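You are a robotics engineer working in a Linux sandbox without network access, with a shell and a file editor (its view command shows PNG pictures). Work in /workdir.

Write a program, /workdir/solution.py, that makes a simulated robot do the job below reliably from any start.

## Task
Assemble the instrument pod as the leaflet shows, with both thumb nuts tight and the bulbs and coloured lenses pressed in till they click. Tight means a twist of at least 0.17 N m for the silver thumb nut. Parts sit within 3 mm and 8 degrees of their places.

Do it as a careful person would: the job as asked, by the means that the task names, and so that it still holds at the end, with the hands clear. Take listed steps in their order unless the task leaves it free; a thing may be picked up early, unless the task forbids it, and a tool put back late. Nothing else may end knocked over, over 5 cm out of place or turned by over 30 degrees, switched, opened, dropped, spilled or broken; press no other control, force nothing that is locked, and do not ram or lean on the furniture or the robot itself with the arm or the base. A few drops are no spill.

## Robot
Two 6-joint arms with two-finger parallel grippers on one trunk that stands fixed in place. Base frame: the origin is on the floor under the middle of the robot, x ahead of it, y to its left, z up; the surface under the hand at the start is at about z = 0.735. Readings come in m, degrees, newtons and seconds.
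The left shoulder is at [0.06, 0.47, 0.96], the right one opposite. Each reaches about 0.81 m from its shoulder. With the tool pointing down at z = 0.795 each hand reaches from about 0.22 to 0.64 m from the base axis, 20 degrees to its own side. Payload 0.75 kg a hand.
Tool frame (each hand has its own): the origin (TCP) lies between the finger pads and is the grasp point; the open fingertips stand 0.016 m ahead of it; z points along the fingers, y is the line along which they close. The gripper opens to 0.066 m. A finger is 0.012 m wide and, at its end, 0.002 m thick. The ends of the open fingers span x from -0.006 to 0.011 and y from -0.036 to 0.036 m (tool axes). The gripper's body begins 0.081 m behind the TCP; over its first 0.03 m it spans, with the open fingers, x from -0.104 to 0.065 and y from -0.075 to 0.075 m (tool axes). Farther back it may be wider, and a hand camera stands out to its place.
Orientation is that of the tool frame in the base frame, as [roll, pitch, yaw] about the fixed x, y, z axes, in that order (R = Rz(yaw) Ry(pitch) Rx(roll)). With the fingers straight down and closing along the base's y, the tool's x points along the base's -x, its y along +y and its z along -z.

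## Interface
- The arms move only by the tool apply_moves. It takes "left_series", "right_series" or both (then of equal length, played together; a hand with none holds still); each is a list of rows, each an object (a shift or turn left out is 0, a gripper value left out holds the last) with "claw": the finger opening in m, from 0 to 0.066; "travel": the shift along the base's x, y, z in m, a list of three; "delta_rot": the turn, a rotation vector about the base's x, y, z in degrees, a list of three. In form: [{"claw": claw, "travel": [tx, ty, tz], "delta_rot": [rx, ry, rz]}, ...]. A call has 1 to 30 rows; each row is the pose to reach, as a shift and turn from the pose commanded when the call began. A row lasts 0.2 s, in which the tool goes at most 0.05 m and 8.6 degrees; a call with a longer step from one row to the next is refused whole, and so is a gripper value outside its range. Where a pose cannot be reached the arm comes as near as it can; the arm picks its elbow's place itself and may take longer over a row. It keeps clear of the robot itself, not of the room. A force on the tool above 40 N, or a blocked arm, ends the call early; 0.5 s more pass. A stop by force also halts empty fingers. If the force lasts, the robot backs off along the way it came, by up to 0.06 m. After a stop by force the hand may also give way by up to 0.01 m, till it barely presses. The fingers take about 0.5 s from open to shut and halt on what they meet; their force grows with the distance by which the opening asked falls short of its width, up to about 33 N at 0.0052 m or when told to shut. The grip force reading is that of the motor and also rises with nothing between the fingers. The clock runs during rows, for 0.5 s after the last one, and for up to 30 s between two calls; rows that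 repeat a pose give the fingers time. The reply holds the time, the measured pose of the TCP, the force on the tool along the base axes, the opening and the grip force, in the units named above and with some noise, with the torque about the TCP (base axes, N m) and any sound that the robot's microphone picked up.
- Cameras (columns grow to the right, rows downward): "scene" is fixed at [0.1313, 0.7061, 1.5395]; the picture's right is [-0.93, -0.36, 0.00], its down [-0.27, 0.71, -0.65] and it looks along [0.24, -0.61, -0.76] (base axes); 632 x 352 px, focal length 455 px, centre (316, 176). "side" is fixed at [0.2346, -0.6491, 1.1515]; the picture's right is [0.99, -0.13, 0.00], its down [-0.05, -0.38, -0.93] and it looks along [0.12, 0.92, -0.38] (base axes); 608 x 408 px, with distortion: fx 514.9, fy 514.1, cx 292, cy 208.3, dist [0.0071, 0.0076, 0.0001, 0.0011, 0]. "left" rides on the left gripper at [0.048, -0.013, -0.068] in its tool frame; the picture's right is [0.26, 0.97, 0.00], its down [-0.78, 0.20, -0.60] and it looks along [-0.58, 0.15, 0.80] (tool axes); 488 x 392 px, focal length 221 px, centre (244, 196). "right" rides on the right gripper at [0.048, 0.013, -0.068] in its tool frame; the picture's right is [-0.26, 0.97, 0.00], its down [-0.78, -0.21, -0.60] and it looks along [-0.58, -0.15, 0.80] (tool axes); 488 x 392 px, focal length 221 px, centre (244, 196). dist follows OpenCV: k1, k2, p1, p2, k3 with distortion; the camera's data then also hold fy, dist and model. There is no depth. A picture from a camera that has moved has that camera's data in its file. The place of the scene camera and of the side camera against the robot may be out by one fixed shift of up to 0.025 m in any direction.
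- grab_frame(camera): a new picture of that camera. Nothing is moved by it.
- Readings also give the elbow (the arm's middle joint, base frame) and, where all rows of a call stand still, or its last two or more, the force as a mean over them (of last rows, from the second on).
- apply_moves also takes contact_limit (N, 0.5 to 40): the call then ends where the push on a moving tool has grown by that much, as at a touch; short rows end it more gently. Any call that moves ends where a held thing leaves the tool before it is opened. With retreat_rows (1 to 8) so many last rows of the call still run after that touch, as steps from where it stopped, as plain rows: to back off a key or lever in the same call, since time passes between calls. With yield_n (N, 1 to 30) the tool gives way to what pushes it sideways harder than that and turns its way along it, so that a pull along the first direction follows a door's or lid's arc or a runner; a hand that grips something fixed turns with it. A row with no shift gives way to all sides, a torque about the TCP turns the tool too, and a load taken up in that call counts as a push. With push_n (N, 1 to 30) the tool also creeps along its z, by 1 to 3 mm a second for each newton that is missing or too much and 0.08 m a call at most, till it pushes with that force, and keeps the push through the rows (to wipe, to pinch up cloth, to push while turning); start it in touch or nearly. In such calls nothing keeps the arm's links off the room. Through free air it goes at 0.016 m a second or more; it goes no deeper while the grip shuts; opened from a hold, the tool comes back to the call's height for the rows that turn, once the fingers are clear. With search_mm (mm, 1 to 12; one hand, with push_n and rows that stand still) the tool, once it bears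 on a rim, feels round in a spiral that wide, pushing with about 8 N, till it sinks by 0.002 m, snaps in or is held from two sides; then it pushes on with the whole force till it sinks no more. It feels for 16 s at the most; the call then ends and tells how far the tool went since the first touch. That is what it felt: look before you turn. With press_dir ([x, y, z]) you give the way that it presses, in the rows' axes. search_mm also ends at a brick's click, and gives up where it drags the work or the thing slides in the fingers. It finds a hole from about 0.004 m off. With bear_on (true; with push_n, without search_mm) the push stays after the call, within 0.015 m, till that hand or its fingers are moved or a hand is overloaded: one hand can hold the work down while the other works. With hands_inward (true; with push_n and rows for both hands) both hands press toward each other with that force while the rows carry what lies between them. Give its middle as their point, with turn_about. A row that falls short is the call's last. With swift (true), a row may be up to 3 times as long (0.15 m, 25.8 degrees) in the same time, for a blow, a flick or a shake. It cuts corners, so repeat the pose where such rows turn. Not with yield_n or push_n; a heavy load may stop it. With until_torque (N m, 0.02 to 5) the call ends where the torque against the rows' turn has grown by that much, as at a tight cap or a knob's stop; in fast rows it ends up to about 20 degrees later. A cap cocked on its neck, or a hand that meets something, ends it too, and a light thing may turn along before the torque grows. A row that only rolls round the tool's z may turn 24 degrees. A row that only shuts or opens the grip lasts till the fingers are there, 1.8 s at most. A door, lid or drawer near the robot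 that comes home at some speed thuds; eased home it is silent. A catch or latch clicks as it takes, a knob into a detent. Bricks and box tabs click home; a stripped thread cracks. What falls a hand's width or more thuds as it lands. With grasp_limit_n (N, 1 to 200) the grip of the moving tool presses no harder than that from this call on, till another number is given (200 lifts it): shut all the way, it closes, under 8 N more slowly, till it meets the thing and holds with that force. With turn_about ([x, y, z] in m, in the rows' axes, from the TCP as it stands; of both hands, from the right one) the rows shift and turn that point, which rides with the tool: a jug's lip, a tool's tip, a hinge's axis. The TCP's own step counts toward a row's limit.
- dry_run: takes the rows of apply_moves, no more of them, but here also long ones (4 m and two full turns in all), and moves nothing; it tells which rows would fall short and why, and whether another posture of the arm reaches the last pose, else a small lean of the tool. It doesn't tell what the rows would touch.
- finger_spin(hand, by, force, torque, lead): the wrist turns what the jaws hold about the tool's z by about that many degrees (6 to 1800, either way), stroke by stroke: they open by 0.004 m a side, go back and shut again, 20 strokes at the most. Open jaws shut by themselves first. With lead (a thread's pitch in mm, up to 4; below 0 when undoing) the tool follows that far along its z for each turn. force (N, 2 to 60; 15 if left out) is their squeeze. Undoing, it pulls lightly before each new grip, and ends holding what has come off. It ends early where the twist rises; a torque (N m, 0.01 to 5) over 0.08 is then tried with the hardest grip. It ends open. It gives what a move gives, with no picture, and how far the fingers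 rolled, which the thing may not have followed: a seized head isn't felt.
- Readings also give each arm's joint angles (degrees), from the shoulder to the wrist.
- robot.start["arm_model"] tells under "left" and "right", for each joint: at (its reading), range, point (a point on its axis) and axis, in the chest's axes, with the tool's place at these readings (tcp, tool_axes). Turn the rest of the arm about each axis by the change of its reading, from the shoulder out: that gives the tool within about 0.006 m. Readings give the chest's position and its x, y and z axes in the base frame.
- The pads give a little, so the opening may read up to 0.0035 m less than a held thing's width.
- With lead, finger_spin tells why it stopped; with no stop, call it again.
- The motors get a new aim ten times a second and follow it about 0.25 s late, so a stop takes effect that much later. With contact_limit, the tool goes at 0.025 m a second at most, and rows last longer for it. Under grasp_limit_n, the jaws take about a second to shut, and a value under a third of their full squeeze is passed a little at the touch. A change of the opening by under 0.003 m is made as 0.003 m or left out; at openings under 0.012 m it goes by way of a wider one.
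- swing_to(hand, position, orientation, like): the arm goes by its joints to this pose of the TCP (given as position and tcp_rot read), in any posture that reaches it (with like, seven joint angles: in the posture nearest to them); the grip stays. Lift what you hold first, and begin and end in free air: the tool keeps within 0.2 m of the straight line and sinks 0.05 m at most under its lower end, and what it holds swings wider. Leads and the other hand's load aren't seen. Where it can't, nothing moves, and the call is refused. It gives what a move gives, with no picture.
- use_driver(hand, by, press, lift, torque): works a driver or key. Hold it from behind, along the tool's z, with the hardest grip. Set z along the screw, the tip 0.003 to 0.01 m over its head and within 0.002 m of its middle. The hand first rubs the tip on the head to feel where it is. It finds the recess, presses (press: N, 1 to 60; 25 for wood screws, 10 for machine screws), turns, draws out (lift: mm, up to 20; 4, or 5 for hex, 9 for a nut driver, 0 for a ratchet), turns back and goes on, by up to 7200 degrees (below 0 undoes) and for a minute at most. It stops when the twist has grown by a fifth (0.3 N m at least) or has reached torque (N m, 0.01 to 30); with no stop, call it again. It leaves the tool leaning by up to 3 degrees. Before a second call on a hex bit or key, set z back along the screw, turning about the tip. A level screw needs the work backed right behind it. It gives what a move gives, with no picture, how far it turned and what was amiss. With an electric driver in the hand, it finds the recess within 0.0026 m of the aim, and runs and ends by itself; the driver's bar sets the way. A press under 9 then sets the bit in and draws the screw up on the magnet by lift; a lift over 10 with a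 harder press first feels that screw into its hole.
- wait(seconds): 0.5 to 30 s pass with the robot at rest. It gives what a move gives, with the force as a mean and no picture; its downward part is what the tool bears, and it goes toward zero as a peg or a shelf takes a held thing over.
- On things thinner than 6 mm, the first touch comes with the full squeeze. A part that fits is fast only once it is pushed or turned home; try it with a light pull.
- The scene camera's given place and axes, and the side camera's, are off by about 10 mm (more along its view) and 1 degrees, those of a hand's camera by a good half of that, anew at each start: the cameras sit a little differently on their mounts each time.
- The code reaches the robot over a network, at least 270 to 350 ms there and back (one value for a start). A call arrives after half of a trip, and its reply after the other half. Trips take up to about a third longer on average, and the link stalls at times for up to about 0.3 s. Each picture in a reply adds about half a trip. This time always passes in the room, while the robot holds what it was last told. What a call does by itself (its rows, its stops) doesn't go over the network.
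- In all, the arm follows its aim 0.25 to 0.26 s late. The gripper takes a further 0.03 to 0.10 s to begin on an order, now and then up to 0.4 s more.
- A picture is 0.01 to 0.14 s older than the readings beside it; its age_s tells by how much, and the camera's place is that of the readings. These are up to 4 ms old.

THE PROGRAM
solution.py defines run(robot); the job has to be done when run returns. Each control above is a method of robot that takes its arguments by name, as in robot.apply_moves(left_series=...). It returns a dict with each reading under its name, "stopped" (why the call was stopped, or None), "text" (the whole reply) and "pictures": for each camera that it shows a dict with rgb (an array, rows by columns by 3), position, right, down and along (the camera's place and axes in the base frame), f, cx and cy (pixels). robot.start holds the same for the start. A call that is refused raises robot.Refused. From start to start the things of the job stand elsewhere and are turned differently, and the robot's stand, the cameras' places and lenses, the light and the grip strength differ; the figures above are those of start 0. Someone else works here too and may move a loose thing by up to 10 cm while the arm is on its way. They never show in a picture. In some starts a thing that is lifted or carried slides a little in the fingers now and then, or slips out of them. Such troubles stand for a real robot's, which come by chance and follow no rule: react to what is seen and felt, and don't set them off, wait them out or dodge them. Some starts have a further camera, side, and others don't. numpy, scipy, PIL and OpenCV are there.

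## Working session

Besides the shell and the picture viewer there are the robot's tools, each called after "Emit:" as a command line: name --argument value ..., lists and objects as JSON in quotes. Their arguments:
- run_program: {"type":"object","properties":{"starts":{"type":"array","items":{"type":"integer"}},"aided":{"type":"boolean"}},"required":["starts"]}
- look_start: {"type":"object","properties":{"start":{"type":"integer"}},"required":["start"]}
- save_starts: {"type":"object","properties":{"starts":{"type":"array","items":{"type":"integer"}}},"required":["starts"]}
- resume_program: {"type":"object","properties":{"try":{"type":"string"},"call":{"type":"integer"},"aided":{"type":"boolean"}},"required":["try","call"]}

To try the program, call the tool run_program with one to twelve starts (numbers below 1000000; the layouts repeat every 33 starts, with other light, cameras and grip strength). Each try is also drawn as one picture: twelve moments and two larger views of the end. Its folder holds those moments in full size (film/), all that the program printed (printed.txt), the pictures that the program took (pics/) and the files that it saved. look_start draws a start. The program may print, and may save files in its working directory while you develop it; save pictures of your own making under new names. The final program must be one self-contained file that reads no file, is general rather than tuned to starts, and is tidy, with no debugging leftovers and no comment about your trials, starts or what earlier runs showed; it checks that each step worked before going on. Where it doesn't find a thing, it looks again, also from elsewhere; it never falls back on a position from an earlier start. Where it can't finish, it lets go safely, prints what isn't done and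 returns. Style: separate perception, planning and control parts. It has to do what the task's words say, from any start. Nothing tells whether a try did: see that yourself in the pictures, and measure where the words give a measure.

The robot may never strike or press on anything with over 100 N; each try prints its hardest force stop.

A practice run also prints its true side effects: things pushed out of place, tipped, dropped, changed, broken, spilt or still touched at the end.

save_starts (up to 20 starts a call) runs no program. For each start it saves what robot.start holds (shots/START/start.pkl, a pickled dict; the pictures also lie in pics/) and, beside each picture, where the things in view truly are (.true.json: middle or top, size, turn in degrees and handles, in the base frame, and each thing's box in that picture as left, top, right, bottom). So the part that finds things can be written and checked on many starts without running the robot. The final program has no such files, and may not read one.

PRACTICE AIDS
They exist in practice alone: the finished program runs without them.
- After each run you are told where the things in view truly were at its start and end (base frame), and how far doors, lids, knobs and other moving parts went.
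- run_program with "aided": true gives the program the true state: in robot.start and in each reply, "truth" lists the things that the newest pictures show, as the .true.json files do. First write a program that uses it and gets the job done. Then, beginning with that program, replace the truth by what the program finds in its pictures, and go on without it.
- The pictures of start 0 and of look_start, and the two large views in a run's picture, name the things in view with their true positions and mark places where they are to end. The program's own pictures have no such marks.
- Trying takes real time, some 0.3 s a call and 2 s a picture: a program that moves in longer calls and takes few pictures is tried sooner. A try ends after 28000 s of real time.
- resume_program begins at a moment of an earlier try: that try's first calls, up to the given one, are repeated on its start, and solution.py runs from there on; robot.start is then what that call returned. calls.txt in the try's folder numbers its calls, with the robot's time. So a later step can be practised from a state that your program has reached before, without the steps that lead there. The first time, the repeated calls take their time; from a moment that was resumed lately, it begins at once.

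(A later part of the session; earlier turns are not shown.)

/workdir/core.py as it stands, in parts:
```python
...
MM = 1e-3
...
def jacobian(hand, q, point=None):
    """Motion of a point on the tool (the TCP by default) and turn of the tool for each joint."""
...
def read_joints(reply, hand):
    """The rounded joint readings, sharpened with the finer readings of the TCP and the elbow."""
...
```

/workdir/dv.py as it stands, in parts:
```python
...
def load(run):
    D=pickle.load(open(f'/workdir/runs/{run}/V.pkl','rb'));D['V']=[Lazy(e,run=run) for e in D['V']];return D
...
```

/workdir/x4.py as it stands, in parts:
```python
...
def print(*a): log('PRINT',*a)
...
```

```bash
cd /workdir && f(){ grep -E "TEAM|NUT|PRINT|heard|push 7" runs/020_start$1/log.txt | sed -e 's/NUT until //; s/^\[[0-9]* //; s/from/f/; s/hand/h/' | cut -c1-120; }; echo 0; f 0 | sed -n '/STOP/,$p' | grep -v "0.12 through" | head -24; echo 10;  f 10 | grep -B1 -A30 -m1 STOP | grep -v "xx" | head -12; echo 5; f 5 | grep -B1 -A5 -m1 STOP; echo 26; f 26 | grep -B1 -A5 -m1 STOP; grep NUT runs/018_start6/log.txt | sed -n '9,24p' | cut -c1-110
```

```text
0
444s]   0.12 STOP f 154 h -52.2 z 58.4 tq [-0.09 -0.13 -0.15] w 23.7 [-1 -0 -1] | yaw 167 z 44 pod -1 [1 2]
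466s]   0.30 through f 160 h 108.3 z 59.9 tq [0.11 0.05 0.06] w 23.3 [1 -2 1] | yaw 127 z 44 pod -6 [-7 2]
475s]   0.12 STOP f 154 h 153.3 z 59.0 tq [-0.10 -0.16 -0.16] w 23.3 [-1 0 -1] | yaw 127 z 44 pod 1 [3 1]
486s]   0.30 STOP f 160 h 148.6 z 58.2 tq [-0.09 -0.20 -0.10] w 23.3 [-1 0 1] | yaw 127 z 44 pod -7 [-9 0]
554s] TEAM 1 15 60 [26 74 38]
567s]   push 7 [0.0 -0.7 0.8 -0.1 -0.2 0.1] [-1 0 5]
859s]   0.12 STOP f -159 h -178.1 z 59.8 tq [0.01 0.04 -0.25] w 23.3 [-2 -1 -0] | yaw 168 z 44 pod -8 [-9 1]
877s]   0.30 through f -153 h 156.4 z 58.8 tq [0.01 0.01 0.32] w 23.5 [-1 0 -1] | yaw 167 z 44 pod -18 [4 3]
893s] PRINT Trying again: the fingers missed the thumb nut
893s] TEAM 1 15 60 [27 73 38]
954s]    > apply_moves None heard: snap
1052s]    > apply_moves None heard: snap
1172s]    > apply_moves None heard: snap
10
449s]   0.12 through f 151 h -56.6 z 59.0 tq [0.05 -0.03 0.05] w 23.5 [-0 -2 -1] | yaw 155 z 44 pod 0 [-1 1]
471s]   0.12 STOP f 151 h -47.5 z 59.2 tq [-0.05 -0.02 -0.15] w 23.8 [-1 0 -0] | yaw -55 z 44 pod 1 [-3 2]
498s]   0.30 through f 158 h 106.3 z 59.2 tq [0.02 -0.09 0.16] w 23.7 [4 -3 0] | yaw -68 z 44 pod -7 [-6 2]
508s]   0.12 STOP f 151 h 156.4 z 58.5 tq [0.03 -0.02 -0.19] w 23.4 [1 -2 0] | yaw -69 z 44 pod -5 [-8 3]
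520s]   0.30 STOP f 158 h 122.2 z 55.4 tq [0.03 -0.09 0.03] w 0.0 [1 -1 1] | yaw -70 z 44 pod -9 [1 7]
527s] PRINT Trying again: the fingers slipped off the thumb nut
527s] TEAM 0 0 108 [-17 -89 39]
605s] TEAM 1 0 108 [-12 90 40]
620s]   push 7 [0.2 -0.2 0.7 -0.1 -0.0 0.1] [-1 -1 8]
638s]   0.12 through f -117 h 35.6 z 59.3 tq [0.02 -0.09 0.02] w 23.5 [-7 -13 1] | yaw -75 z 50 pod -10 [1 9]
661s]   0.12 through f -117 h 35.5 z 58.4 tq [-0.22 0.07 0.01] w 23.5 [7 9 4] | yaw 70 z 48 pod -10 [1 10]
685s]   0.12 through f -117 h 35.8 z 59.2 tq [-0.15 -0.02 0.10] w 23.5 [7 10 2] | yaw -146 z 48 pod -10 [1 10]
5
432s]   0.12 through f 162 h -45.3 z 58.4 tq [-0.17 -0.24 0.03] w 24.0 [-0 -1 0] | yaw -3 z 44 pod 0 [1 -1]
454s]   0.12 STOP f 162 h -41.8 z 59.5 tq [-0.13 -0.20 -0.10] w 23.6 [-2 1 0] | yaw 152 z 44 pod 0 [2 -1]
477s]   0.30 through f 169 h 117.5 z 59.0 tq [-0.01 -0.09 0.23] w 23.6 [-4 1 -0] | yaw 122 z 44 pod -6 [-8 2]
486s]   0.12 STOP f 162 h 167.8 z 59.8 tq [-0.07 -0.06 -0.17] w 23.3 [-1 1 -0] | yaw 122 z 44 pod -3 [-4 2]
496s]   0.30 STOP f 169 h 151.5 z 59.1 tq [-0.04 0.02 0.11] w 0.0 [-2 1 2] | yaw 122 z 44 pod -7 [-0 16]
503s] PRINT Trying again: the fingers slipped off the thumb nut
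503s] TEAM 0 0 108 [-18 -91 40]
26
495s]   0.12 through f 147 h -60.7 z 57.9 tq [-0.13 -0.22 0.08] w 23.5 [-0 0 -1] | yaw 46 z 44 pod -1 [0 -1]
508s]   0.12 STOP f 147 h 147.4 z 59.6 tq [-0.03 0.08 -0.22] w 23.5 [1 -1 3] | yaw 46 z 44 pod -1 [0 -1]
526s]   0.30 through f 153 h 102.0 z 58.8 tq [-0.19 -0.09 0.16] w 23.5 [-3 3 1] | yaw 41 z 44 pod -45 [-65 31]
538s]   0.12 STOP f 147 h 83.6 z 59.9 tq [-0.10 -0.02 -0.14] w 23.3 [-1 1 0] | yaw 31 z 45 pod 255 [-89 115]
559s]   0.30 through f 153 h 101.7 z 58.6 tq [0.04 0.12 0.15] w 22.9 [5 -6 1] | yaw 30 z 44 pod 251 [-99 121]
569s]   0.12 STOP f 147 h 127.7 z 58.6 tq [-0.04 0.03 -0.03] w 0.0 [-0 0 -1] | yaw 30 z 44 pod 238 [-106 115]
576s] PRINT Trying again: the fingers slipped off the thumb nut
[889 1566s]   NUT light 7 False q -49.7 z 58.5 tz 0.02 w 13.0 g 6 [-1 -0 1] | yaw -85 z 44 pod 2 [19 -17]
[895 1576s]   NUT grip 12 q -100.7 z 58.6 tz 0.07 w 0.0 g 0 [-2 2 1] | yaw -86 z 44 pod 2 [18 2]
[900 1585s]   NUT grip 18 q -100.5 z 58.6 tz 0.08 w 0.9 g 0 [1 -1 0] | yaw -85 z 44 pod 2 [18 2]
[906 1599s]   NUT until 0.15 True q -100.0 z 58.6 tz 0.03 w 0.0 g 24 [-2 1 0] | yaw -85 z 44 pod 2 [18 2]
[912 1612s]   NUT until 0.25 True q -100.1 z 58.6 tz 0.08 w 0.0 g 25 [1 -2 1] | yaw -85 z 44 pod 2 [18 2]
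[918 1624s]   NUT until 0.35 True q -100.4 z 58.5 tz 0.07 w 0.0 g 25 [2 -1 -0] | yaw -85 z 44 pod 2 [18 2]
[924 1637s]   NUT until 0.50 True q -99.9 z 58.3 tz 0.07 w 0.0 g 25 [1 -2 1] | yaw -85 z 44 pod 2 [18 2]
[929 1644s]   NUT full q -120.0 z 58.2 tz 0.03 w 0.0 g 25 [-0 1 0] | yaw -85 z 44 pod 2 [18 2]
[931 1647s]   NUT full q -80.4 z 58.3 tz 0.06 w 0.0 g 25 [0 -2 -0] | yaw -85 z 44 pod 2 [18 2]
[933 1650s]   NUT full q -40.8 z 58.2 tz 0.01 w 0.0 g 25 [-1 -1 -0] | yaw -85 z 44 pod 2 [18 2]
[935 1653s]   NUT waited q -40.5 z 58.2 tz 0.05 w 0.0 g 25 [-1 0 -0] | yaw -85 z 44 pod 2 [18 2]
[995 1746s]   NUT start q -160.2 z 57.7 tz 0.01 w 24.4 g 8 [0 0 -0] | yaw -150 z 50 pod 0 [18 16]
[998 1756s]   NUT light 0 True q 159.9 z 57.3 tz 0.05 w 24.4 g 8 [-0 1 0] | yaw -106 z 49 pod 0 [18 15]
[1004 1774s]   NUT light 1 True q 159.7 z 57.2 tz 0.08 w 24.4 g 9 [0 1 0] | yaw -64 z 48 pod 0 [18 15]
[1010 1792s]   NUT light 2 True q 159.7 z 56.8 tz 0.10 w 24.4 g 8 [0 0 0] | yaw -23 z 47 pod 0 [18 15]
[1016 1810s]   NUT light 3 True q 159.6 z 56.6 tz 0.10 w 24.1 g 9 [0 1 0] | yaw 17 z 46 pod 0 [18 15]
```

```bash
cd /workdir && cat > a.py <<'E'
from dv import *
import sys
for s,a,b in ((7,205,250),(0,200,240),(10,222,246)):
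    D=load(f'020_start{s}');C=D['calls'];print(s);p0=None
    for i in range(a,b):
        k,kw,r=C[i]
        if k=='grab_frame': continue
        if 'until_torque' not in kw and not any('claw' in x for x in kw.get('left_series',[])): continue
        P=np.r_[r['left_position'],r['right_position']]/MM
        if p0 is None: p0=P
        ql=read_joints(r,'left');J=jacobian('left',ql);tau=J.T@np.r_[r['left_ft_force'],r['left_ft_torque']]
        print(i,'%4s'%kw.get('until_torque','open' if kw['left_series'][0].get('claw') else 'shut'),'L',(P-p0)[:3].round(1),np.array(r['left_ft_force']),'tz',r['left_ft_torque'][2],'roll tq %.2f'%tau[5],'g',r['left_grip_force'],'| R',(P-p0)[3:].round(1),np.array(r['right_ft_force']),(r['stopped'] or '')[:17])
E
python3 a.py | cut -c1-170
```

```text
7
205 open L [0. 0. 0.] [-0.8  1.8 -0.7] tz 0.12 roll tq -0.12 g 0.0 | R [0. 0. 0.] [-0.4  1.1  6.4] 
210 shut L [-0.4 -1.6  0.6] [ 1.2 -1.5  0.2] tz 0.04 roll tq -0.04 g 33.4 | R [0. 0. 0.] [ 0.5 -0.3  6. ] 
211 0.12 L [-2.3 -0.1  0.2] [-0.8  1.4 -0.1] tz 0.03 roll tq -0.03 g 32.6 | R [-0.2  0.1  0.1] [ 0.5 -0.8  2.5] stopped in row 29
213 open L [-2.4  0.1  0.2] [-0.9  1.5  0.2] tz 0.0 roll tq -0.00 g 0.0 | R [-0.1  0.   0.2] [ 0.1  0.6 -0.1] 
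219 shut L [ 0.3 -1.5  0.7] [ 2.8 -1.7 -0.3] tz -0.04 roll tq 0.05 g 32.9 | R [-0.1  0.   0.3] [ 0.9 -0.5 -0.2] 
220  0.3 L [ 1.2 -2.7  0.5] [ 4.  -3.7  2. ] tz 0.11 roll tq -0.11 g 33.0 | R [-0.9  0.   0.2] [-0.2 -0.3  0.3] 
222 open L [-0.2 -1.2 -0.7] [ 3.  -2.2 -0.5] tz 0.07 roll tq -0.07 g 0.0 | R [-0.9  0.1  0.2] [ 0.   0.5 -0.3] 
225 shut L [-0.1 -1.7  1. ] [ 1.2 -0.3 -0.3] tz -0.03 roll tq 0.03 g 33.2 | R [-0.8  0.1  0.3] [0.2 0.1 0.1] 
226 0.12 L [-0.4 -1.6  0.9] [-2.3  0.7 -0.1] tz -0.22 roll tq 0.21 g 32.6 | R [-0.8  0.1  0.3] [-0.2 -0.5  1.5] stopped in row 3 
228 open L [ 0.2 -2.1  0.8] [ 3.  -1.7  0.3] tz -0.07 roll tq 0.07 g 0.1 | R [-0.8  0.1  0.3] [ 0.6  0.8 -0.4] 
233 shut L [-0.9 -1.3  0. ] [-0.9  0.1  0.5] tz -0.02 roll tq 0.02 g 33.4 | R [-0.7  0.1  0.3] [0.8 0.  0.7] 
234  0.3 L [ 1.6 -2.3 -0.2] [ 0.7 -1.5 -0.4] tz 0.22 roll tq -0.22 g 33.2 | R [-1.2  0.6  0.3] [-1.2 -0.3  0.2] 
236 open L [ 1.3 -2.1 -0.2] [ 0.9 -0.6 -0.9] tz 0.09 roll tq -0.09 g 0.1 | R [-1.2  0.6  0.4] [ 0.1 -0.2 -0.3] 
239 shut L [-0.3 -2.4  1.3] [ 0.9 -0.4  0.2] tz -0.01 roll tq 0.01 g 33.5 | R [-1.1  0.6  0.4] [ 0.8  0.  -0.8] 
240 0.12 L [-1.1 -1.9  1.1] [-1.7  0.7  0.6] tz -0.18 roll tq 0.18 g 32.7 | R [-0.9  1.1  0.4] [ 1.6  1.3 -0.6] stopped in row 3 
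242 open L [ 0.4 -1.   1.2] [0.9 0.3 0.1] tz 0.01 roll tq -0.01 g 0.1 | R [-0.9  1.1  0.4] [1.6 2.1 0.3] 
246 shut L [-0.2 -2.4  0. ] [ 1.6 -2.7  0.8] tz 0.06 roll tq -0.05 g 33.0 | R [-1.   1.   0.4] [ 1.7  1.  -1.3] 
247  0.3 L [-1.8  1.8  0.5] [-1.3  0.7 -1.6] tz 0.11 roll tq -0.11 g 22.9 | R [-2.7  1.3  0.2] [-0.4  0.2  0.6] stopped in row 23
249 open L [-1.2  1.3  0.4] [ 2.9 -2.4  0.7] tz -0.03 roll tq 0.03 g 0.0 | R [-1.9  1.7  0.2] [ 1.6  1.5 -0.7] 
0
200 0.12 L [0. 0. 0.] [-0.8  0.   0.9] tz 0.02 roll tq -0.02 g 33.0 | R [0. 0. 0.] [-0.9 -0.7  6.6] 
202 open L [-0.2  0.1  0.1] [-1.   0.3 -0.3] tz 0.04 roll tq -0.04 g 0.0 | R [-0.1  0.   0. ] [-0.3 -0.8  6.5] 
206 shut L [ 0.1 -0.2  0.2] [-0.1 -0.2 -0.2] tz 0.01 roll tq -0.01 g 32.9 | R [0. 0. 0.] [-0.4  0.1  5.4] 
207 0.12 L [ 2.2  0.9 -0.6] [-0.9 -0.1 -0.9] tz -0.15 roll tq 0.15 g 32.8 | R [0.9 0.2 0.5] [0.5 1.1 0.3] stopped in row 27
209 open L [ 1.8  1.2 -0.6] [-2.4  0.8  1. ] tz -0.08 roll tq 0.08 g 0.1 | R [0.9 0.2 0.5] [1.1 1.1 0.8] 
213 shut L [ 0.7  0.3 -0.2] [ 0.7 -0.1 -0.3] tz 0.03 roll tq -0.03 g 33.5 | R [0.9 0.1 0.4] [ 1.3 -0.3  0.7] 
214  0.3 L [ 1.7 -1.2  1. ] [ 1.3 -1.5  1.1] tz 0.06 roll tq -0.06 g 33.3 | R [-0.6  0.5  0. ] [-1.4 -1.8  0.2] 
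216 open L [ 1.5 -1.1  0.8] [ 1.7 -2.5  0.3] tz 0.04 roll tq -0.04 g 0.0 | R [-0.5  0.6  0.1] [-1.4 -2.3  0. ] 
219 shut L [-0.3  0.2  0.1] [ 2.5 -1.1  0.8] tz 0.0 roll tq -0.00 g 32.8 | R [-0.3  0.7  0.2] [-0.3 -0.9 -0.3] 
220 0.12 L [1.2 1.  0. ] [-1.4  0.  -0.6] tz -0.16 roll tq 0.16 g 33.4 | R [-0.4  0.7  0.2] [ 0.3 -1.6 -0.5] stopped in row 3 
222 open L [0.8 1.  0. ] [-0.9 -0.4 -1. ] tz 0.01 roll tq -0.01 g 0.0 | R [-0.3  0.7  0.2] [-0.6 -1.4 -0.2] 
226 shut L [ 0.   0.8 -0.8] [ 2.  -0.5  0.7] tz -0.03 roll tq 0.03 g 32.6 | R [-0.3  0.8  0.3] [ 0.6 -1.5  0.2] 
227  0.3 L [ 1.4 -0.9 -0.9] [-0.9  0.1  0.7] tz -0.1 roll tq 0.10 g 32.7 | R [-1.3  1.7  0.6] [-1.1 -1.4 -0.1] stopped in row 8 
229 open L [ 1.  -0.7 -0.9] [-1.   0.4 -0.2] tz -0.11 roll tq 0.11 g 0.0 | R [-1.3  1.6  0.6] [-0.5 -1.4 -0.1] 
10
222 open L [0. 0. 0.] [ 0.9 -0.3 -0.3] tz 0.04 roll tq -0.04 g 0.0 | R [0. 0. 0.] [ 0.3 -1.   1.3] 
228 shut L [1.9 0.1 0.2] [-2.1  0.7 -0.1] tz -0.06 roll tq 0.07 g 31.4 | R [ 0.  -0.1  0.1] [ 0.1 -0.3  0.4] 
229  0.3 L [ 6.3 -1.2 -0.3] [ 3.6 -2.6  0.5] tz 0.16 roll tq -0.16 g 31.7 | R [-2.1  1.4  0.1] [-1.3  0.2  1.5] 
231 open L [ 4.4 -0.3 -1.5] [ 4.2 -3.1 -1.1] tz 0.11 roll tq -0.11 g 0.0 | R [-2.1  1.4  0.1] [-0.9 -0.6  0. ] 
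235 shut L [ 2.2 -1.  -1. ] [-0.1 -1.1 -0.3] tz 0.08 roll tq -0.08 g 31.0 | R [-1.9  1.3  0.2] [-1.1 -0.5  0.1] 
236 0.12 L [ 2.7 -1.8 -1. ] [ 1.4 -1.6  0.2] tz -0.19 roll tq 0.19 g 30.9 | R [-2.6  1.5  0.1] [ 0.1 -1.7  0. ] stopped in row 2 
238 open L [ 2.6 -0.4 -1.2] [-0.8  1.4  0.1] tz -0.08 roll tq 0.08 g 0.1 | R [-2.5  1.5  0.2] [-0.7 -1.4  0.2] 
242 shut L [2.1 0.5 0.1] [-2.6  1.2 -0.1] tz 0.11 roll tq -0.11 g 31.3 | R [-2.4  1.5  0.2] [ 0.3 -0.9  0.6] 
243  0.3 L [-1.7 -3.  -4. ] [ 0.8 -1.4  1.1] tz 0.03 roll tq -0.03 g 21.7 | R [-3.3  2.9  0.6] [-1.2 -0.8 -0.6] stopped in row 19
245 open L [-1.2 -2.  -3.9] [ 1.1 -0.6 -0.2] tz -0.03 roll tq 0.02 g 0.2 | R [-3.2  2.5  0.5] [-1.2 -0.8 -0.4] 
```

```bash
cd /workdir && ls && wc -l src/*.py
```

```text
D.pkl
D2.pkl
M.pkl
M2.pkl
RUNS.pkl
S.pkl
__pycache__
a.py
an1.py
an2.py
an3.py
an4.py
an5.py
b.py
ba.py
ba2.py
build.py
core.py
devkit.py
dv.py
ed.py
fing.py
fing2.py
lib0.py
lint.py
m1.py
m10.py
m11.py
m12.py
m2.py
m3.py
m4.py
m5.py
m6.py
m7.py
m8.py
m9.py
mon.sh
mont.py
pics
runs
shots
solution.py
src
src_017
start0
sv.py
t1.py
t2.py
truth.py
v
vis0.py
x1.py
x2.py
x3.py
x4.py
x5.py
x6.py
x7.py
   191 src/a_geometry.py
   175 src/b_edges.py
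   106 src/c_shapes.py
   238 src/d_calibration.py
   487 src/e_parts.py
   470 src/f_planning.py
   253 src/g_control.py
   494 src/h_task.py
  2414 total
```

```bash
cd /workdir && cat src/h_task.py
```

```text
# ======================================================================================
# The job: getting to know the arms and the table
# ======================================================================================

FIRST_LOOKS = ((-0.12, 0.16, 0.33, 0, -10), (0.03, 0.16, 0.33, 0, 0), (0.16, 0.16, 0.33, 0, 15))
SURVEY = ((0.15, 0.27, 0.25, 0, 20), (0.03, 0.15, 0.22, -60, 20), (-0.04, 0.3, 0.22, -95, 0), (0, 0.08, 0.2, -150, -40),
          (-0.1, 0.02, 0.25, -20, 10), (-0.08, 0.22, 0.22, 0, 20), (0.12, 0.1, 0.24, 0, 35), (0.03, 0.15, 0.22, 60, 20),
          (0.06, 0.33, 0.22, 95, 0), (0, 0.08, 0.2, 150, -40))
POD_IN_VIEW = 60
STOCK = {FASCIA: 1, GAUGES[0]: 1, GAUGES[1]: 1, BULB: 3, NUT: 2, **{kind: 1 for kind in LENSES.values()}}


def tour(arm, looks, swerve=0):
    """Pictures of the arm's half of the table, each with the joint readings."""
    for x, y, distance, yaw, tilt in looks:
        view = arm.look_at([x, y * SIDE[arm.hand], 0], distance, yaw + swerve, tilt)
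        if view:
            yield view, arm.q


def calibrate(arm, swerve):
    """Learns the arm's and its camera's errors from pictures of the board, and returns those pictures."""
    calibration = arm.calibration = Calibration(arm.hand, arm.calibration.nominal_mount, arm.calibration.rough_base)
    shots = list(tour(arm, FIRST_LOOKS, swerve))

    def posed():
        return [View(v.rgb, v.focal, v.centre, calibration.tool(q) @ calibration.mount(), v.hidden) for v, q in shots]

    def learn(k):
        reaches = (20, 14, 10, 7, 5, 3, 2, 2) if len(calibration.sightings) < 7 else (7, 5, 3, 2, 2)
        fit = fit_camera(posed()[k], np.eye(4), spread(20 * MM, 4 * DEG), reaches)
        if fit.share > 0.6:
            calibration.add(shots[k][1], fit)

    first = shots[0][0]
    fingers = View(np.max([v.rgb for v, _ in shots], 0), first.focal, first.centre, calibration.mount())
    mount = fit_mount(fingers, arm.opening)
    calibration.add(None, mount)
    board = find_board(posed())
    if mount.share < 0.7 or board is None:
        raise Failed(f"the {arm.hand} camera did not make out the fingers and the board")
    calibration.rough_base = inv(board) @ calibration.rough_base
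    for k in np.roll(range(len(shots)), -1):
        learn(k)
    if len(calibration.sightings) < 3:
        raise Failed(f"the {arm.hand} camera's pictures did not match the board")
    for shot in tour(arm, SURVEY, swerve):
        shots.append(shot)
        learn(-1)
    if (np.linalg.norm(calibration.errors(calibration.x), axis=1) < 8).sum() < 9:
        raise Failed(f"the {arm.hand} arm could not be calibrated")
    views = posed()
    gain = (WOOD / wood_colour(views)).astype(np.float32)
    arm.white_balance = arm.white_balance * gain
    return [View(v.rgb * gain, v.focal, v.centre, v.pose, v.hidden) for v in views]


def persist(tries, action):
    """Calls action(attempt) until it works."""
    for attempt in range(tries):
        try:
            return action(attempt)
        except Failed as trouble:
            if attempt == tries - 1:
                raise
            print(f"Trying again: {trouble}")


class Bench:
    """Both arms and the scene: finds parts, picks them up and sets them down."""

    def __init__(self, robot):
        self.link = Link(robot)
        self.arms = [Arm(self.link, hand) for hand in SIDE]
        self.scene = Scene()

    def use(self, arm):
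        """Gets the other arm out of the way."""
        for other in self.arms:
            if other is not arm:
                other.park()
        return arm

    def nearest(self, point):
        return min(self.arms, key=lambda arm: np.linalg.norm(arm.calibration.shoulder() - point))

    def survey(self):
        views = []
        for arm in self.arms:
            views += persist(4, lambda attempt: calibrate(self.use(arm), (0, 20, -20, 35)[attempt]))
        if not self.scene.see_pod(best_views(views, 0 * Z, 4)):
            self.find_pod(self.nearest(0 * Z))
        self.scene.take_stock(views, STOCK)

    def search(self, kind, around=None):
        """Looks for a missing part: first around a place, then over the whole table, and from other sides."""
        rounds = [[(self.nearest(around), around, yaw, 10) for yaw in (0, 60, -60)]] if around is not None else []
        for yaw, tilt in ((0, 10), (50, 20)):
            rounds.append([(arm, (x, y * SIDE[arm.hand], 0), yaw, tilt) for arm in self.arms
                           for x, y in ((-0.1, 0.07), (0.02, 0.05), (0.15, 0.1), (0.15, 0.3), (-0.08, 0.3))])
        for looks in rounds:
            views = [self.use(arm).look_at(target, 0.25, yaw, tilt) for arm, target, yaw, tilt in looks]
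            views = [v for v in views if v]
            for inside_pod in (False, True) if views else ():
                self.scene.take_stock(views, {kind: STOCK[kind]}, inside_pod)
                if sum(p.kind is kind for p in self.scene.parts) == STOCK[kind]:
                    return

    def find_pod(self, arm):
        """Looks for the pod from above when it is not where it was."""
        views = []
        for yaw, tilt in ((0, 10), (50, 20), (-50, 20)):
            views += filter(None, [self.use(arm).look_at(self.scene.pod[:3, 3], 0.27, yaw, tilt)])
            if views and self.scene.see_pod(views, rough_pod(views, self.scene.fitted(FASCIA))):
                return
        raise Failed("the pod was not found")

    def watch_pod(self, arm):
        """Updates the held part's pose and, as far as the hand's camera sees it past that part, the pod's."""
        view = arm.look()
        self.check_hold(arm, view)
        if arm.held.kind is FASCIA:
            if not self.scene.dials_in_place(view):
                raise Failed("the pod has moved")
        elif self.scene.shows_pod(view) >= POD_IN_VIEW and not self.scene.see_pod([view]):
            arm.rise()
            self.find_pod(arm)

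    def sight_pod(self, arm, tool):
        """Measures the pod from where the hand will be when it holds the fascia, which hides the pod."""
        arm.hover(tool)
        if not self.scene.see_pod([arm.look()]):
            self.find_pod(arm)
            raise Failed("the pod has moved")

    def lose(self, part):
        """Forgets where a part was and looks for it."""
        self.scene.parts.remove(part)
        self.search(part.kind, part.middle * (1, 1, 0))

    def inspect(self, arm, part):
        """Takes a close look at a loose part from two sides and updates its pose. Returns the pictures."""
        kind, views = part.kind, []
        distance = 0.15 + 1.2 * min(kind.radius, 0.06)
        for looks in (((0, 0), (55, 20)), ((-55, 20),)):
            views += filter(None, [self.use(arm).look_at(part.middle, distance, *look) for look in looks])
            if not views:
                continue
            found = [refine(views, kind, part.pose, False)]
            if part.steady:
                found.append(refine(views, kind, settled(kind, part.pose[None], self.scene.floor_for(part))[0], True))
            found.append(find_fascia(views) if kind is FASCIA else recognise(views, kind, part.middle, self.scene.floor_for(part), 5))
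            best = max(found, key=lambda s: s.score)
            if best.score > (0.72 if len(views) < 3 else 0.55):
                part.pose, part.steady = best.pose, best.steady
                return views
        self.lose(part)
        raise Failed(f"the {kind.name} was not where it had been")

    def plan(self, part, seat, bias=(0, 0), held=None):
        return plan_transfer([arm.calibration for arm in self.arms], part.kind, part.pose, self.scene.pod @ seat,
                             obstacles_for(self.scene, part), bias, held)

    def prepare(self, part, seat):
        """Has the part inspected by the arm that is to pick it up. Returns the plan and the pictures."""
        try:
            hand = self.plan(part, seat).hand
        except Failed:
            hand = self.arms.index(self.nearest(part.middle))
        for loyalty in (0.7, 10):
            views = self.inspect(self.arms[hand], part)
            transfer = self.plan(part, seat, loyalty * (np.arange(2) != hand))
            if transfer.hand == hand:
                return transfer, views
            hand = transfer.hand
        raise Failed(f"neither hand can take the {part.kind.name}")

    def pick(self, part, transfer, views):
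        arm, kind, grip = self.arms[transfer.hand], part.kind, transfer.grip
        arm.hover(transfer.start @ grip.approach)
        arm.line(shift((0.012 + 0.5 * kind.height) * Z) @ transfer.start @ grip.approach)
        view = arm.look()
        if kind.fit([view], transfer.start, resting_prior(part.steady), (6, 4, 3, 2, 2)).share < 0.4:
            raise Failed(f"the {kind.name} has moved")
        part.pose = kind.fit([*views, view], transfer.start, resting_prior(part.steady)).pose
        arm.settle(part.pose @ grip.approach, 1.3 * MM, 0.005)
        arm.grip(0)
        if not arm.grips(grip.width):
            arm.grip(transfer.opening)
            raise Failed(f"the fingers did not shut on the {kind.name} as they should")
        pose = inv(arm.pose) @ part.pose @ grip.approach @ inv(grip.tool)
        arm.held = Part(kind, shift((inv(grip.tool) - pose)[1, 3] * Y) @ pose)
        arm.grasp = Grasp(arm.pose, transfer.opening, grip.width, arm.held.pose)
        arm.rise()
        self.check_hold(arm, arm.look())

    def check_hold(self, arm, view):
        """Makes sure that the part is between the fingers, and updates its pose there."""
        if not arm.holds():
            raise Failed(f"the {arm.held.kind.name} is no longer held")
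        arm.held.pose = see_held(view, arm.calibration.mount(), arm.held, arm.grasp.pose, arm.opening).pose

    def let_go(self, arm, part, opening):
        part.pose = arm.pose @ arm.held.pose
        arm.grip(opening)
        arm.held = None
        arm.rise()

    def set_down(self, arm, part, transfer):
        arm.hover(transfer.goal @ inv(arm.held.pose))
        self.check_hold(arm, arm.look())
        pose = transfer.goal @ inv(arm.held.pose)
        arm.line(shift(0.008 * Z) @ pose)
        arm.line(shift(-1.5 * MM * Z) @ pose, 0.003)
        self.let_go(arm, part, transfer.release)
        part.pose, part.steady = transfer.goal, True

    def bring(self, part, seat):
        """Brings a part over its seat, by way of the board if need be. Returns the arm that holds it and the plan."""
        for _ in range(5):
            transfer, views = self.prepare(part, seat)
            arm, planned = self.arms[transfer.hand], self.scene.pod
            arm.grip(transfer.opening)
            if transfer.final and part.kind is FASCIA:
                self.sight_pod(arm, transfer.goal @ transfer.grip.tool)
            self.pick(part, transfer, views)
            for _ in range(3):
                if not transfer.final:
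                    break
                arm.hover(transfer.goal @ inv(arm.held.pose))
                self.watch_pod(arm)
                if np.linalg.norm(gap(planned, self.scene.pod) * (1, 1, 1, 0.1, 0.1, 0.1)) < 0.008:
                    transfer.goal = inv(planned) @ transfer.goal
                    return arm, transfer
                bias = np.where(np.arange(2) == transfer.hand, 0, np.inf)
                transfer, planned = self.plan(part, seat, bias, transfer.grip), self.scene.pod
            if transfer.final:
                break
            self.set_down(arm, part, transfer)
        raise Failed(f"the {part.kind.name} could not be brought to the pod")

    def empty_hands(self, part):
        """Leaves both hands empty and in free air. A part that is still held is put back where it was taken."""
        for arm in self.arms:
            if arm.held:
                arm.grip(0)
            if arm.held and not arm.holds():
                part.pose, arm.held = arm.pose @ arm.held.pose, None
                arm.rise()
                arm.grip(MAX_OPENING)
                self.lose(part)
            arm.rise()
            if arm.held:
                arm.hover(arm.grasp.tool)
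                arm.line(shift(0.008 * Z) @ arm.grasp.tool)
                arm.line(arm.grasp.tool, 0.003)
                self.let_go(arm, part, arm.grasp.opening)


# ======================================================================================
# The job: fitting the parts
# ======================================================================================

@dataclass
class Seat:
    """Where a part belongs in the pod's frame, and the heights above that (mm) at which it enters and is in."""
    kind: Kind
    place: tuple
    mouth: float
    inside: float
    clicks: bool = False

    @property
    def pose(self):
        return shift(np.array(self.place) * MM)


THREAD = 5.5
SEATS = [*(Seat(BULB, (x, y, 4.6), 6.5, 4.5, True) for x, y in SOCKETS),
         *(Seat(kind, (0, ring[0], POD_FLOOR), 8.5, 3) for kind, ring in zip(GAUGES, GAUGE_RINGS)),
         Seat(FASCIA, (0, 0, FASCIA_SEAT), 15.5, 2.5),
         *(Seat(NUT, (x, y, COVER + THREAD), STUD_TOP - COVER - THREAD, 4) for x, y in STUDS),
         *(Seat(LENSES[tint], (x, BAR[1], FASCIA_SEAT + BAR_TOP - 7), 7, 5.3, True)
           for tint, (x, _) in COLLARS.items())]
NUDGES = np.array([(0, 0), (0, 0), (1, 0), (-1, 0), (0, 1), (0, -1), (1, 1), (-1, -1), (1, -1), (-1, 1)]) * 1.5 * MM
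KEY_TURNS = np.array([0, 5, -5, 10, -10]) * DEG
BRACE_PUSH = 7
SNUG, TIGHT = 0.12, 0.3


class Assembly(Bench):
    """Fits the parts in the leaflet's order."""

    def height(self, arm, goal):
        """How far (mm) the held part is above its goal."""
        return ((arm.pose @ arm.held.pose)[2, 3] - goal[2, 3]) / MM

    def descend(self, arm, seat, goal, tool):
        """Lowers the held part stage by stage, pushing lightly on what stops it. Returns the height it gets to."""
        stages = np.linspace(seat.mouth - 3, 1.5 * seat.clicks, 1 + int(seat.mouth / 5))
        for stage in stages:
            pose = shift(stage * MM * Z) @ tool
            arm.line(pose, 0.002)
            if stage == stages[-1] or self.height(arm, goal) > stage + 1.5:
                arm.push(pose, 0, 3)
                if self.height(arm, goal) > stage + 1.8:
                    break
        return self.height(arm, goal)

    def enter(self, arm, seat, spun):
        """Lowers the held part into its seat, aiming anew until it goes in. Returns the tool's pose at the seat."""
        misses = key_misses = 0
        while misses < len(NUDGES) and key_misses < len(KEY_TURNS):
            arm.line(shift((seat.mouth + 10) * MM * Z) @ self.scene.pod @ spun @ inv(arm.held.pose))
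            self.watch_pod(arm)
            goal = shift([*NUDGES[misses], 0]) @ self.scene.pod_as_seen @ spun @ turn(2, KEY_TURNS[key_misses])
            tool = goal @ inv(arm.held.pose)
            if np.linalg.norm(gap(arm.pose, tool)[:2]) > 0.012:
                raise Failed("the pod has moved")
            arm.settle(shift((seat.mouth + 3.5) * MM * Z) @ tool, np.array([0.7, 0.7, 1.5]) * MM)
            height = self.descend(arm, seat, goal, tool)
            if height < seat.inside:
                return tool
            if seat.kind in GAUGES and height < 6.5:
                key_misses += 1
            else:
                misses += 1
        raise Failed(f"the {seat.kind.name} would not go into its place")

    def press(self, arm, tool, most):
        """Pushes harder and harder until the part clicks, or gives way without a click."""
        force, start = 3, None
        while force < most and not self.link.clicked and arm.push(tool, force, force + 3):
            force += 3
            if force == 12:
                start = arm.pose[2, 3]
            if force > 12 and start - arm.pose[2, 3] > 2 * MM:
                break
        arm.ease(force, 4)

    def thumb(self, arm, part):
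        """Presses on a bulb or a lens that stands in its hole with the shut fingers."""
        top = carry(self.scene.pod @ part.seat, (part.kind.height + 1.5 * MM) * Z)
        tool = plan_press(arm.calibration, top[None], np.zeros(1), arm.other_arm(), obstacles_for(self.scene, part))[1]
        if tool is None:
            raise Failed(f"the fingers cannot get on top of the {part.kind.name}")
        arm.grip(0)
        tool = self.approach(arm, tool)
        arm.settle(shift(3 * MM * Z) @ tool, 0.8 * MM)
        arm.line(tool, 0.002)
        self.press(arm, tool, 36)
        arm.rise()

    def approach(self, arm, tool):
        """Comes to just over a pose at the pod and looks again. Returns the pose, moved along with the pod."""
        planned = self.scene.pod
        arm.hover(tool)
        view = arm.look()
        if self.scene.shows_pod(view) >= POD_IN_VIEW and not self.scene.see_pod([view]):
            self.find_pod(arm)
        moved = self.scene.pod @ inv(planned) @ tool
        if np.linalg.norm(gap(tool, moved)[:3]) > 0.008:
            raise Failed("the pod has moved")
        arm.line(shift(0.012 * Z) @ moved)
        return moved

    def place(self, arm, part, seat, transfer):
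        self.link.clicked = False
        tool = self.enter(arm, seat, transfer.goal)
        if seat.clicks:
            self.press(arm, tool, 27)
        else:
            arm.ease(3, 1)
        self.let_go(arm, part, transfer.release)

    def sits(self, views, part):
        """Whether pictures show the pod with the part in its seat."""
        if not self.scene.see_pod(views):
            return False
        kind, seat = part.kind, self.scene.pod_as_seen @ part.seat
        if kind is FASCIA:
            return abs(seat[2, 3] - FASCIA_SEAT * MM) < 3 * MM and seat[2, 2] > np.cos(2 * DEG)
        if kind is BULB or kind in LENSES.values():
            return any(stands_at(view, kind, seat) for view in views)
        sighting = refine(views, kind, seat, False)
        error = abs(untwist(sighting.pose @ inv(seat), carry(seat, kind.middle)))
        return (sighting.score > 0.4 and error[:3].max() < 3 * MM
                and (kind is NUT or (error[3:5].max() < 5 * DEG and error[5] < 7 * DEG)))

    def seen_in_seat(self, arm, part):
        """Looks at a fitted part from two sides, and from others if that does not show it in its seat."""
        for yaws in ((-30, 30), (-70, 0, 70)):
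            views = [self.use(arm).look_at(part.middle, 0.19, yaw, 15) for yaw in yaws]
            views = [view for view in views if view]
            if views and not self.scene.see_pod(views):
                self.find_pod(arm)
            elif views and self.sits(views, part):
                return True
        return False

    def confirm(self, arm, part, seat):
        """Counts a part as fitted if it is seen in its seat and, where it should, has clicked; else looks for it."""
        part.seat = seat.pose
        for presses_left in (2, 1, 0):
            if not self.seen_in_seat(arm, part):
                break
            if self.link.clicked or not seat.clicks:
                return
            if presses_left:
                try:
                    self.thumb(arm, part)
                except Failed as trouble:
                    print(f"Trying again: {trouble}")
                    arm.rise()
        part.seat = None
        self.lose(part)
        raise Failed(f"the {part.kind.name} is not home in its place")

    def fit(self, seat):
        if not self.scene.loose(seat.kind):
            self.search(seat.kind)
        if not self.scene.loose(seat.kind):
            raise Failed(f"no {seat.kind.name} was found")
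        part = min(self.scene.loose(seat.kind),
                   key=lambda p: np.linalg.norm(p.middle - carry(self.scene.pod, seat.pose[:3, 3])))
        try:
            arm, transfer = self.bring(part, seat.pose)
            self.place(arm, part, seat, transfer)
        except Failed:
            persist(3, lambda _: self.empty_hands(part))
            raise
        self.confirm(arm, part, seat)
        return part

    def tighten(self, nut):
        """One hand turns a nut down its stud while the other keeps the pod from turning along."""
        home = shift([*nut.seat[:2, 3], COVER * MM])
        team = plan_teamwork([arm.calibration for arm in self.arms], self.scene.pod, (self.scene.pod @ home)[:3, 3],
                             obstacles_for(self.scene, nut))
        arm, helper = self.arms[team.hand], self.arms[1 - team.hand]
        self.use(arm).grip(TURNING_OPENING)
        helper.grip(0)
        try:
            arm.hover(team.stroke(arm.calibration, (self.scene.pod @ home)[:3, 3])[0])
            brace = self.approach(helper, team.brace)
            helper.line(brace, 0.003)
            helper.push(brace, 0, BRACE_PUSH)
            self.approach(arm, team.stroke(arm.calibration, (self.scene.pod @ home)[:3, 3])[0])
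            self.run_down(arm, team, (self.scene.pod @ home)[:3, 3])
        finally:
            arm.grip(TURNING_OPENING)
            arm.rise()
            helper.rise()
        pilot, nut.seat = nut.seat, home
        if not self.seen_in_seat(arm, nut):
            nut.seat = pilot
            raise Failed("the thumb nut is not down on the fascia")

    def run_down(self, arm, team, nut):
        """Turns a nut stroke by stroke until it is snug, and then slowly until it is tight."""
        fast = team.stroke(arm.calibration, nut, 2 + int(team.half / 4.2))
        slow = team.stroke(arm.calibration, nut, 28, 54)
        snug = False
        for _ in range(6 + int(1500 / team.half)):
            arm.settle(fast[0], 1.2 * MM)
            arm.grip(0)
            if not arm.grips(NUT_WIDTH):
                raise Failed("the fingers missed the thumb nut")
            stroke = slow if snug else fast
            stopped = not arm.sweep(stroke[1:], 2, until_torque=TIGHT if snug else SNUG)
            if not arm.grips(NUT_WIDTH):
                raise Failed("the fingers slipped off the thumb nut")
            if snug and stopped:
                return
            snug = stopped
            arm.grip(TURNING_OPENING)
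            done = np.linalg.norm(fast[:, :3, :3] - arm.pose[:3, :3], axis=(1, 2)).argmin()
            arm.sweep(fast[done::-1])
        raise Failed("the thumb nut did not get tight")

    def build(self):
        self.survey()
        for seat in SEATS:
            part = persist(5, lambda _: self.fit(seat))
            if seat.kind is NUT:
                persist(3, lambda _: self.tighten(part))
        for arm in self.arms:
            arm.park()


def run(robot):
    Assembly(robot).build()
```

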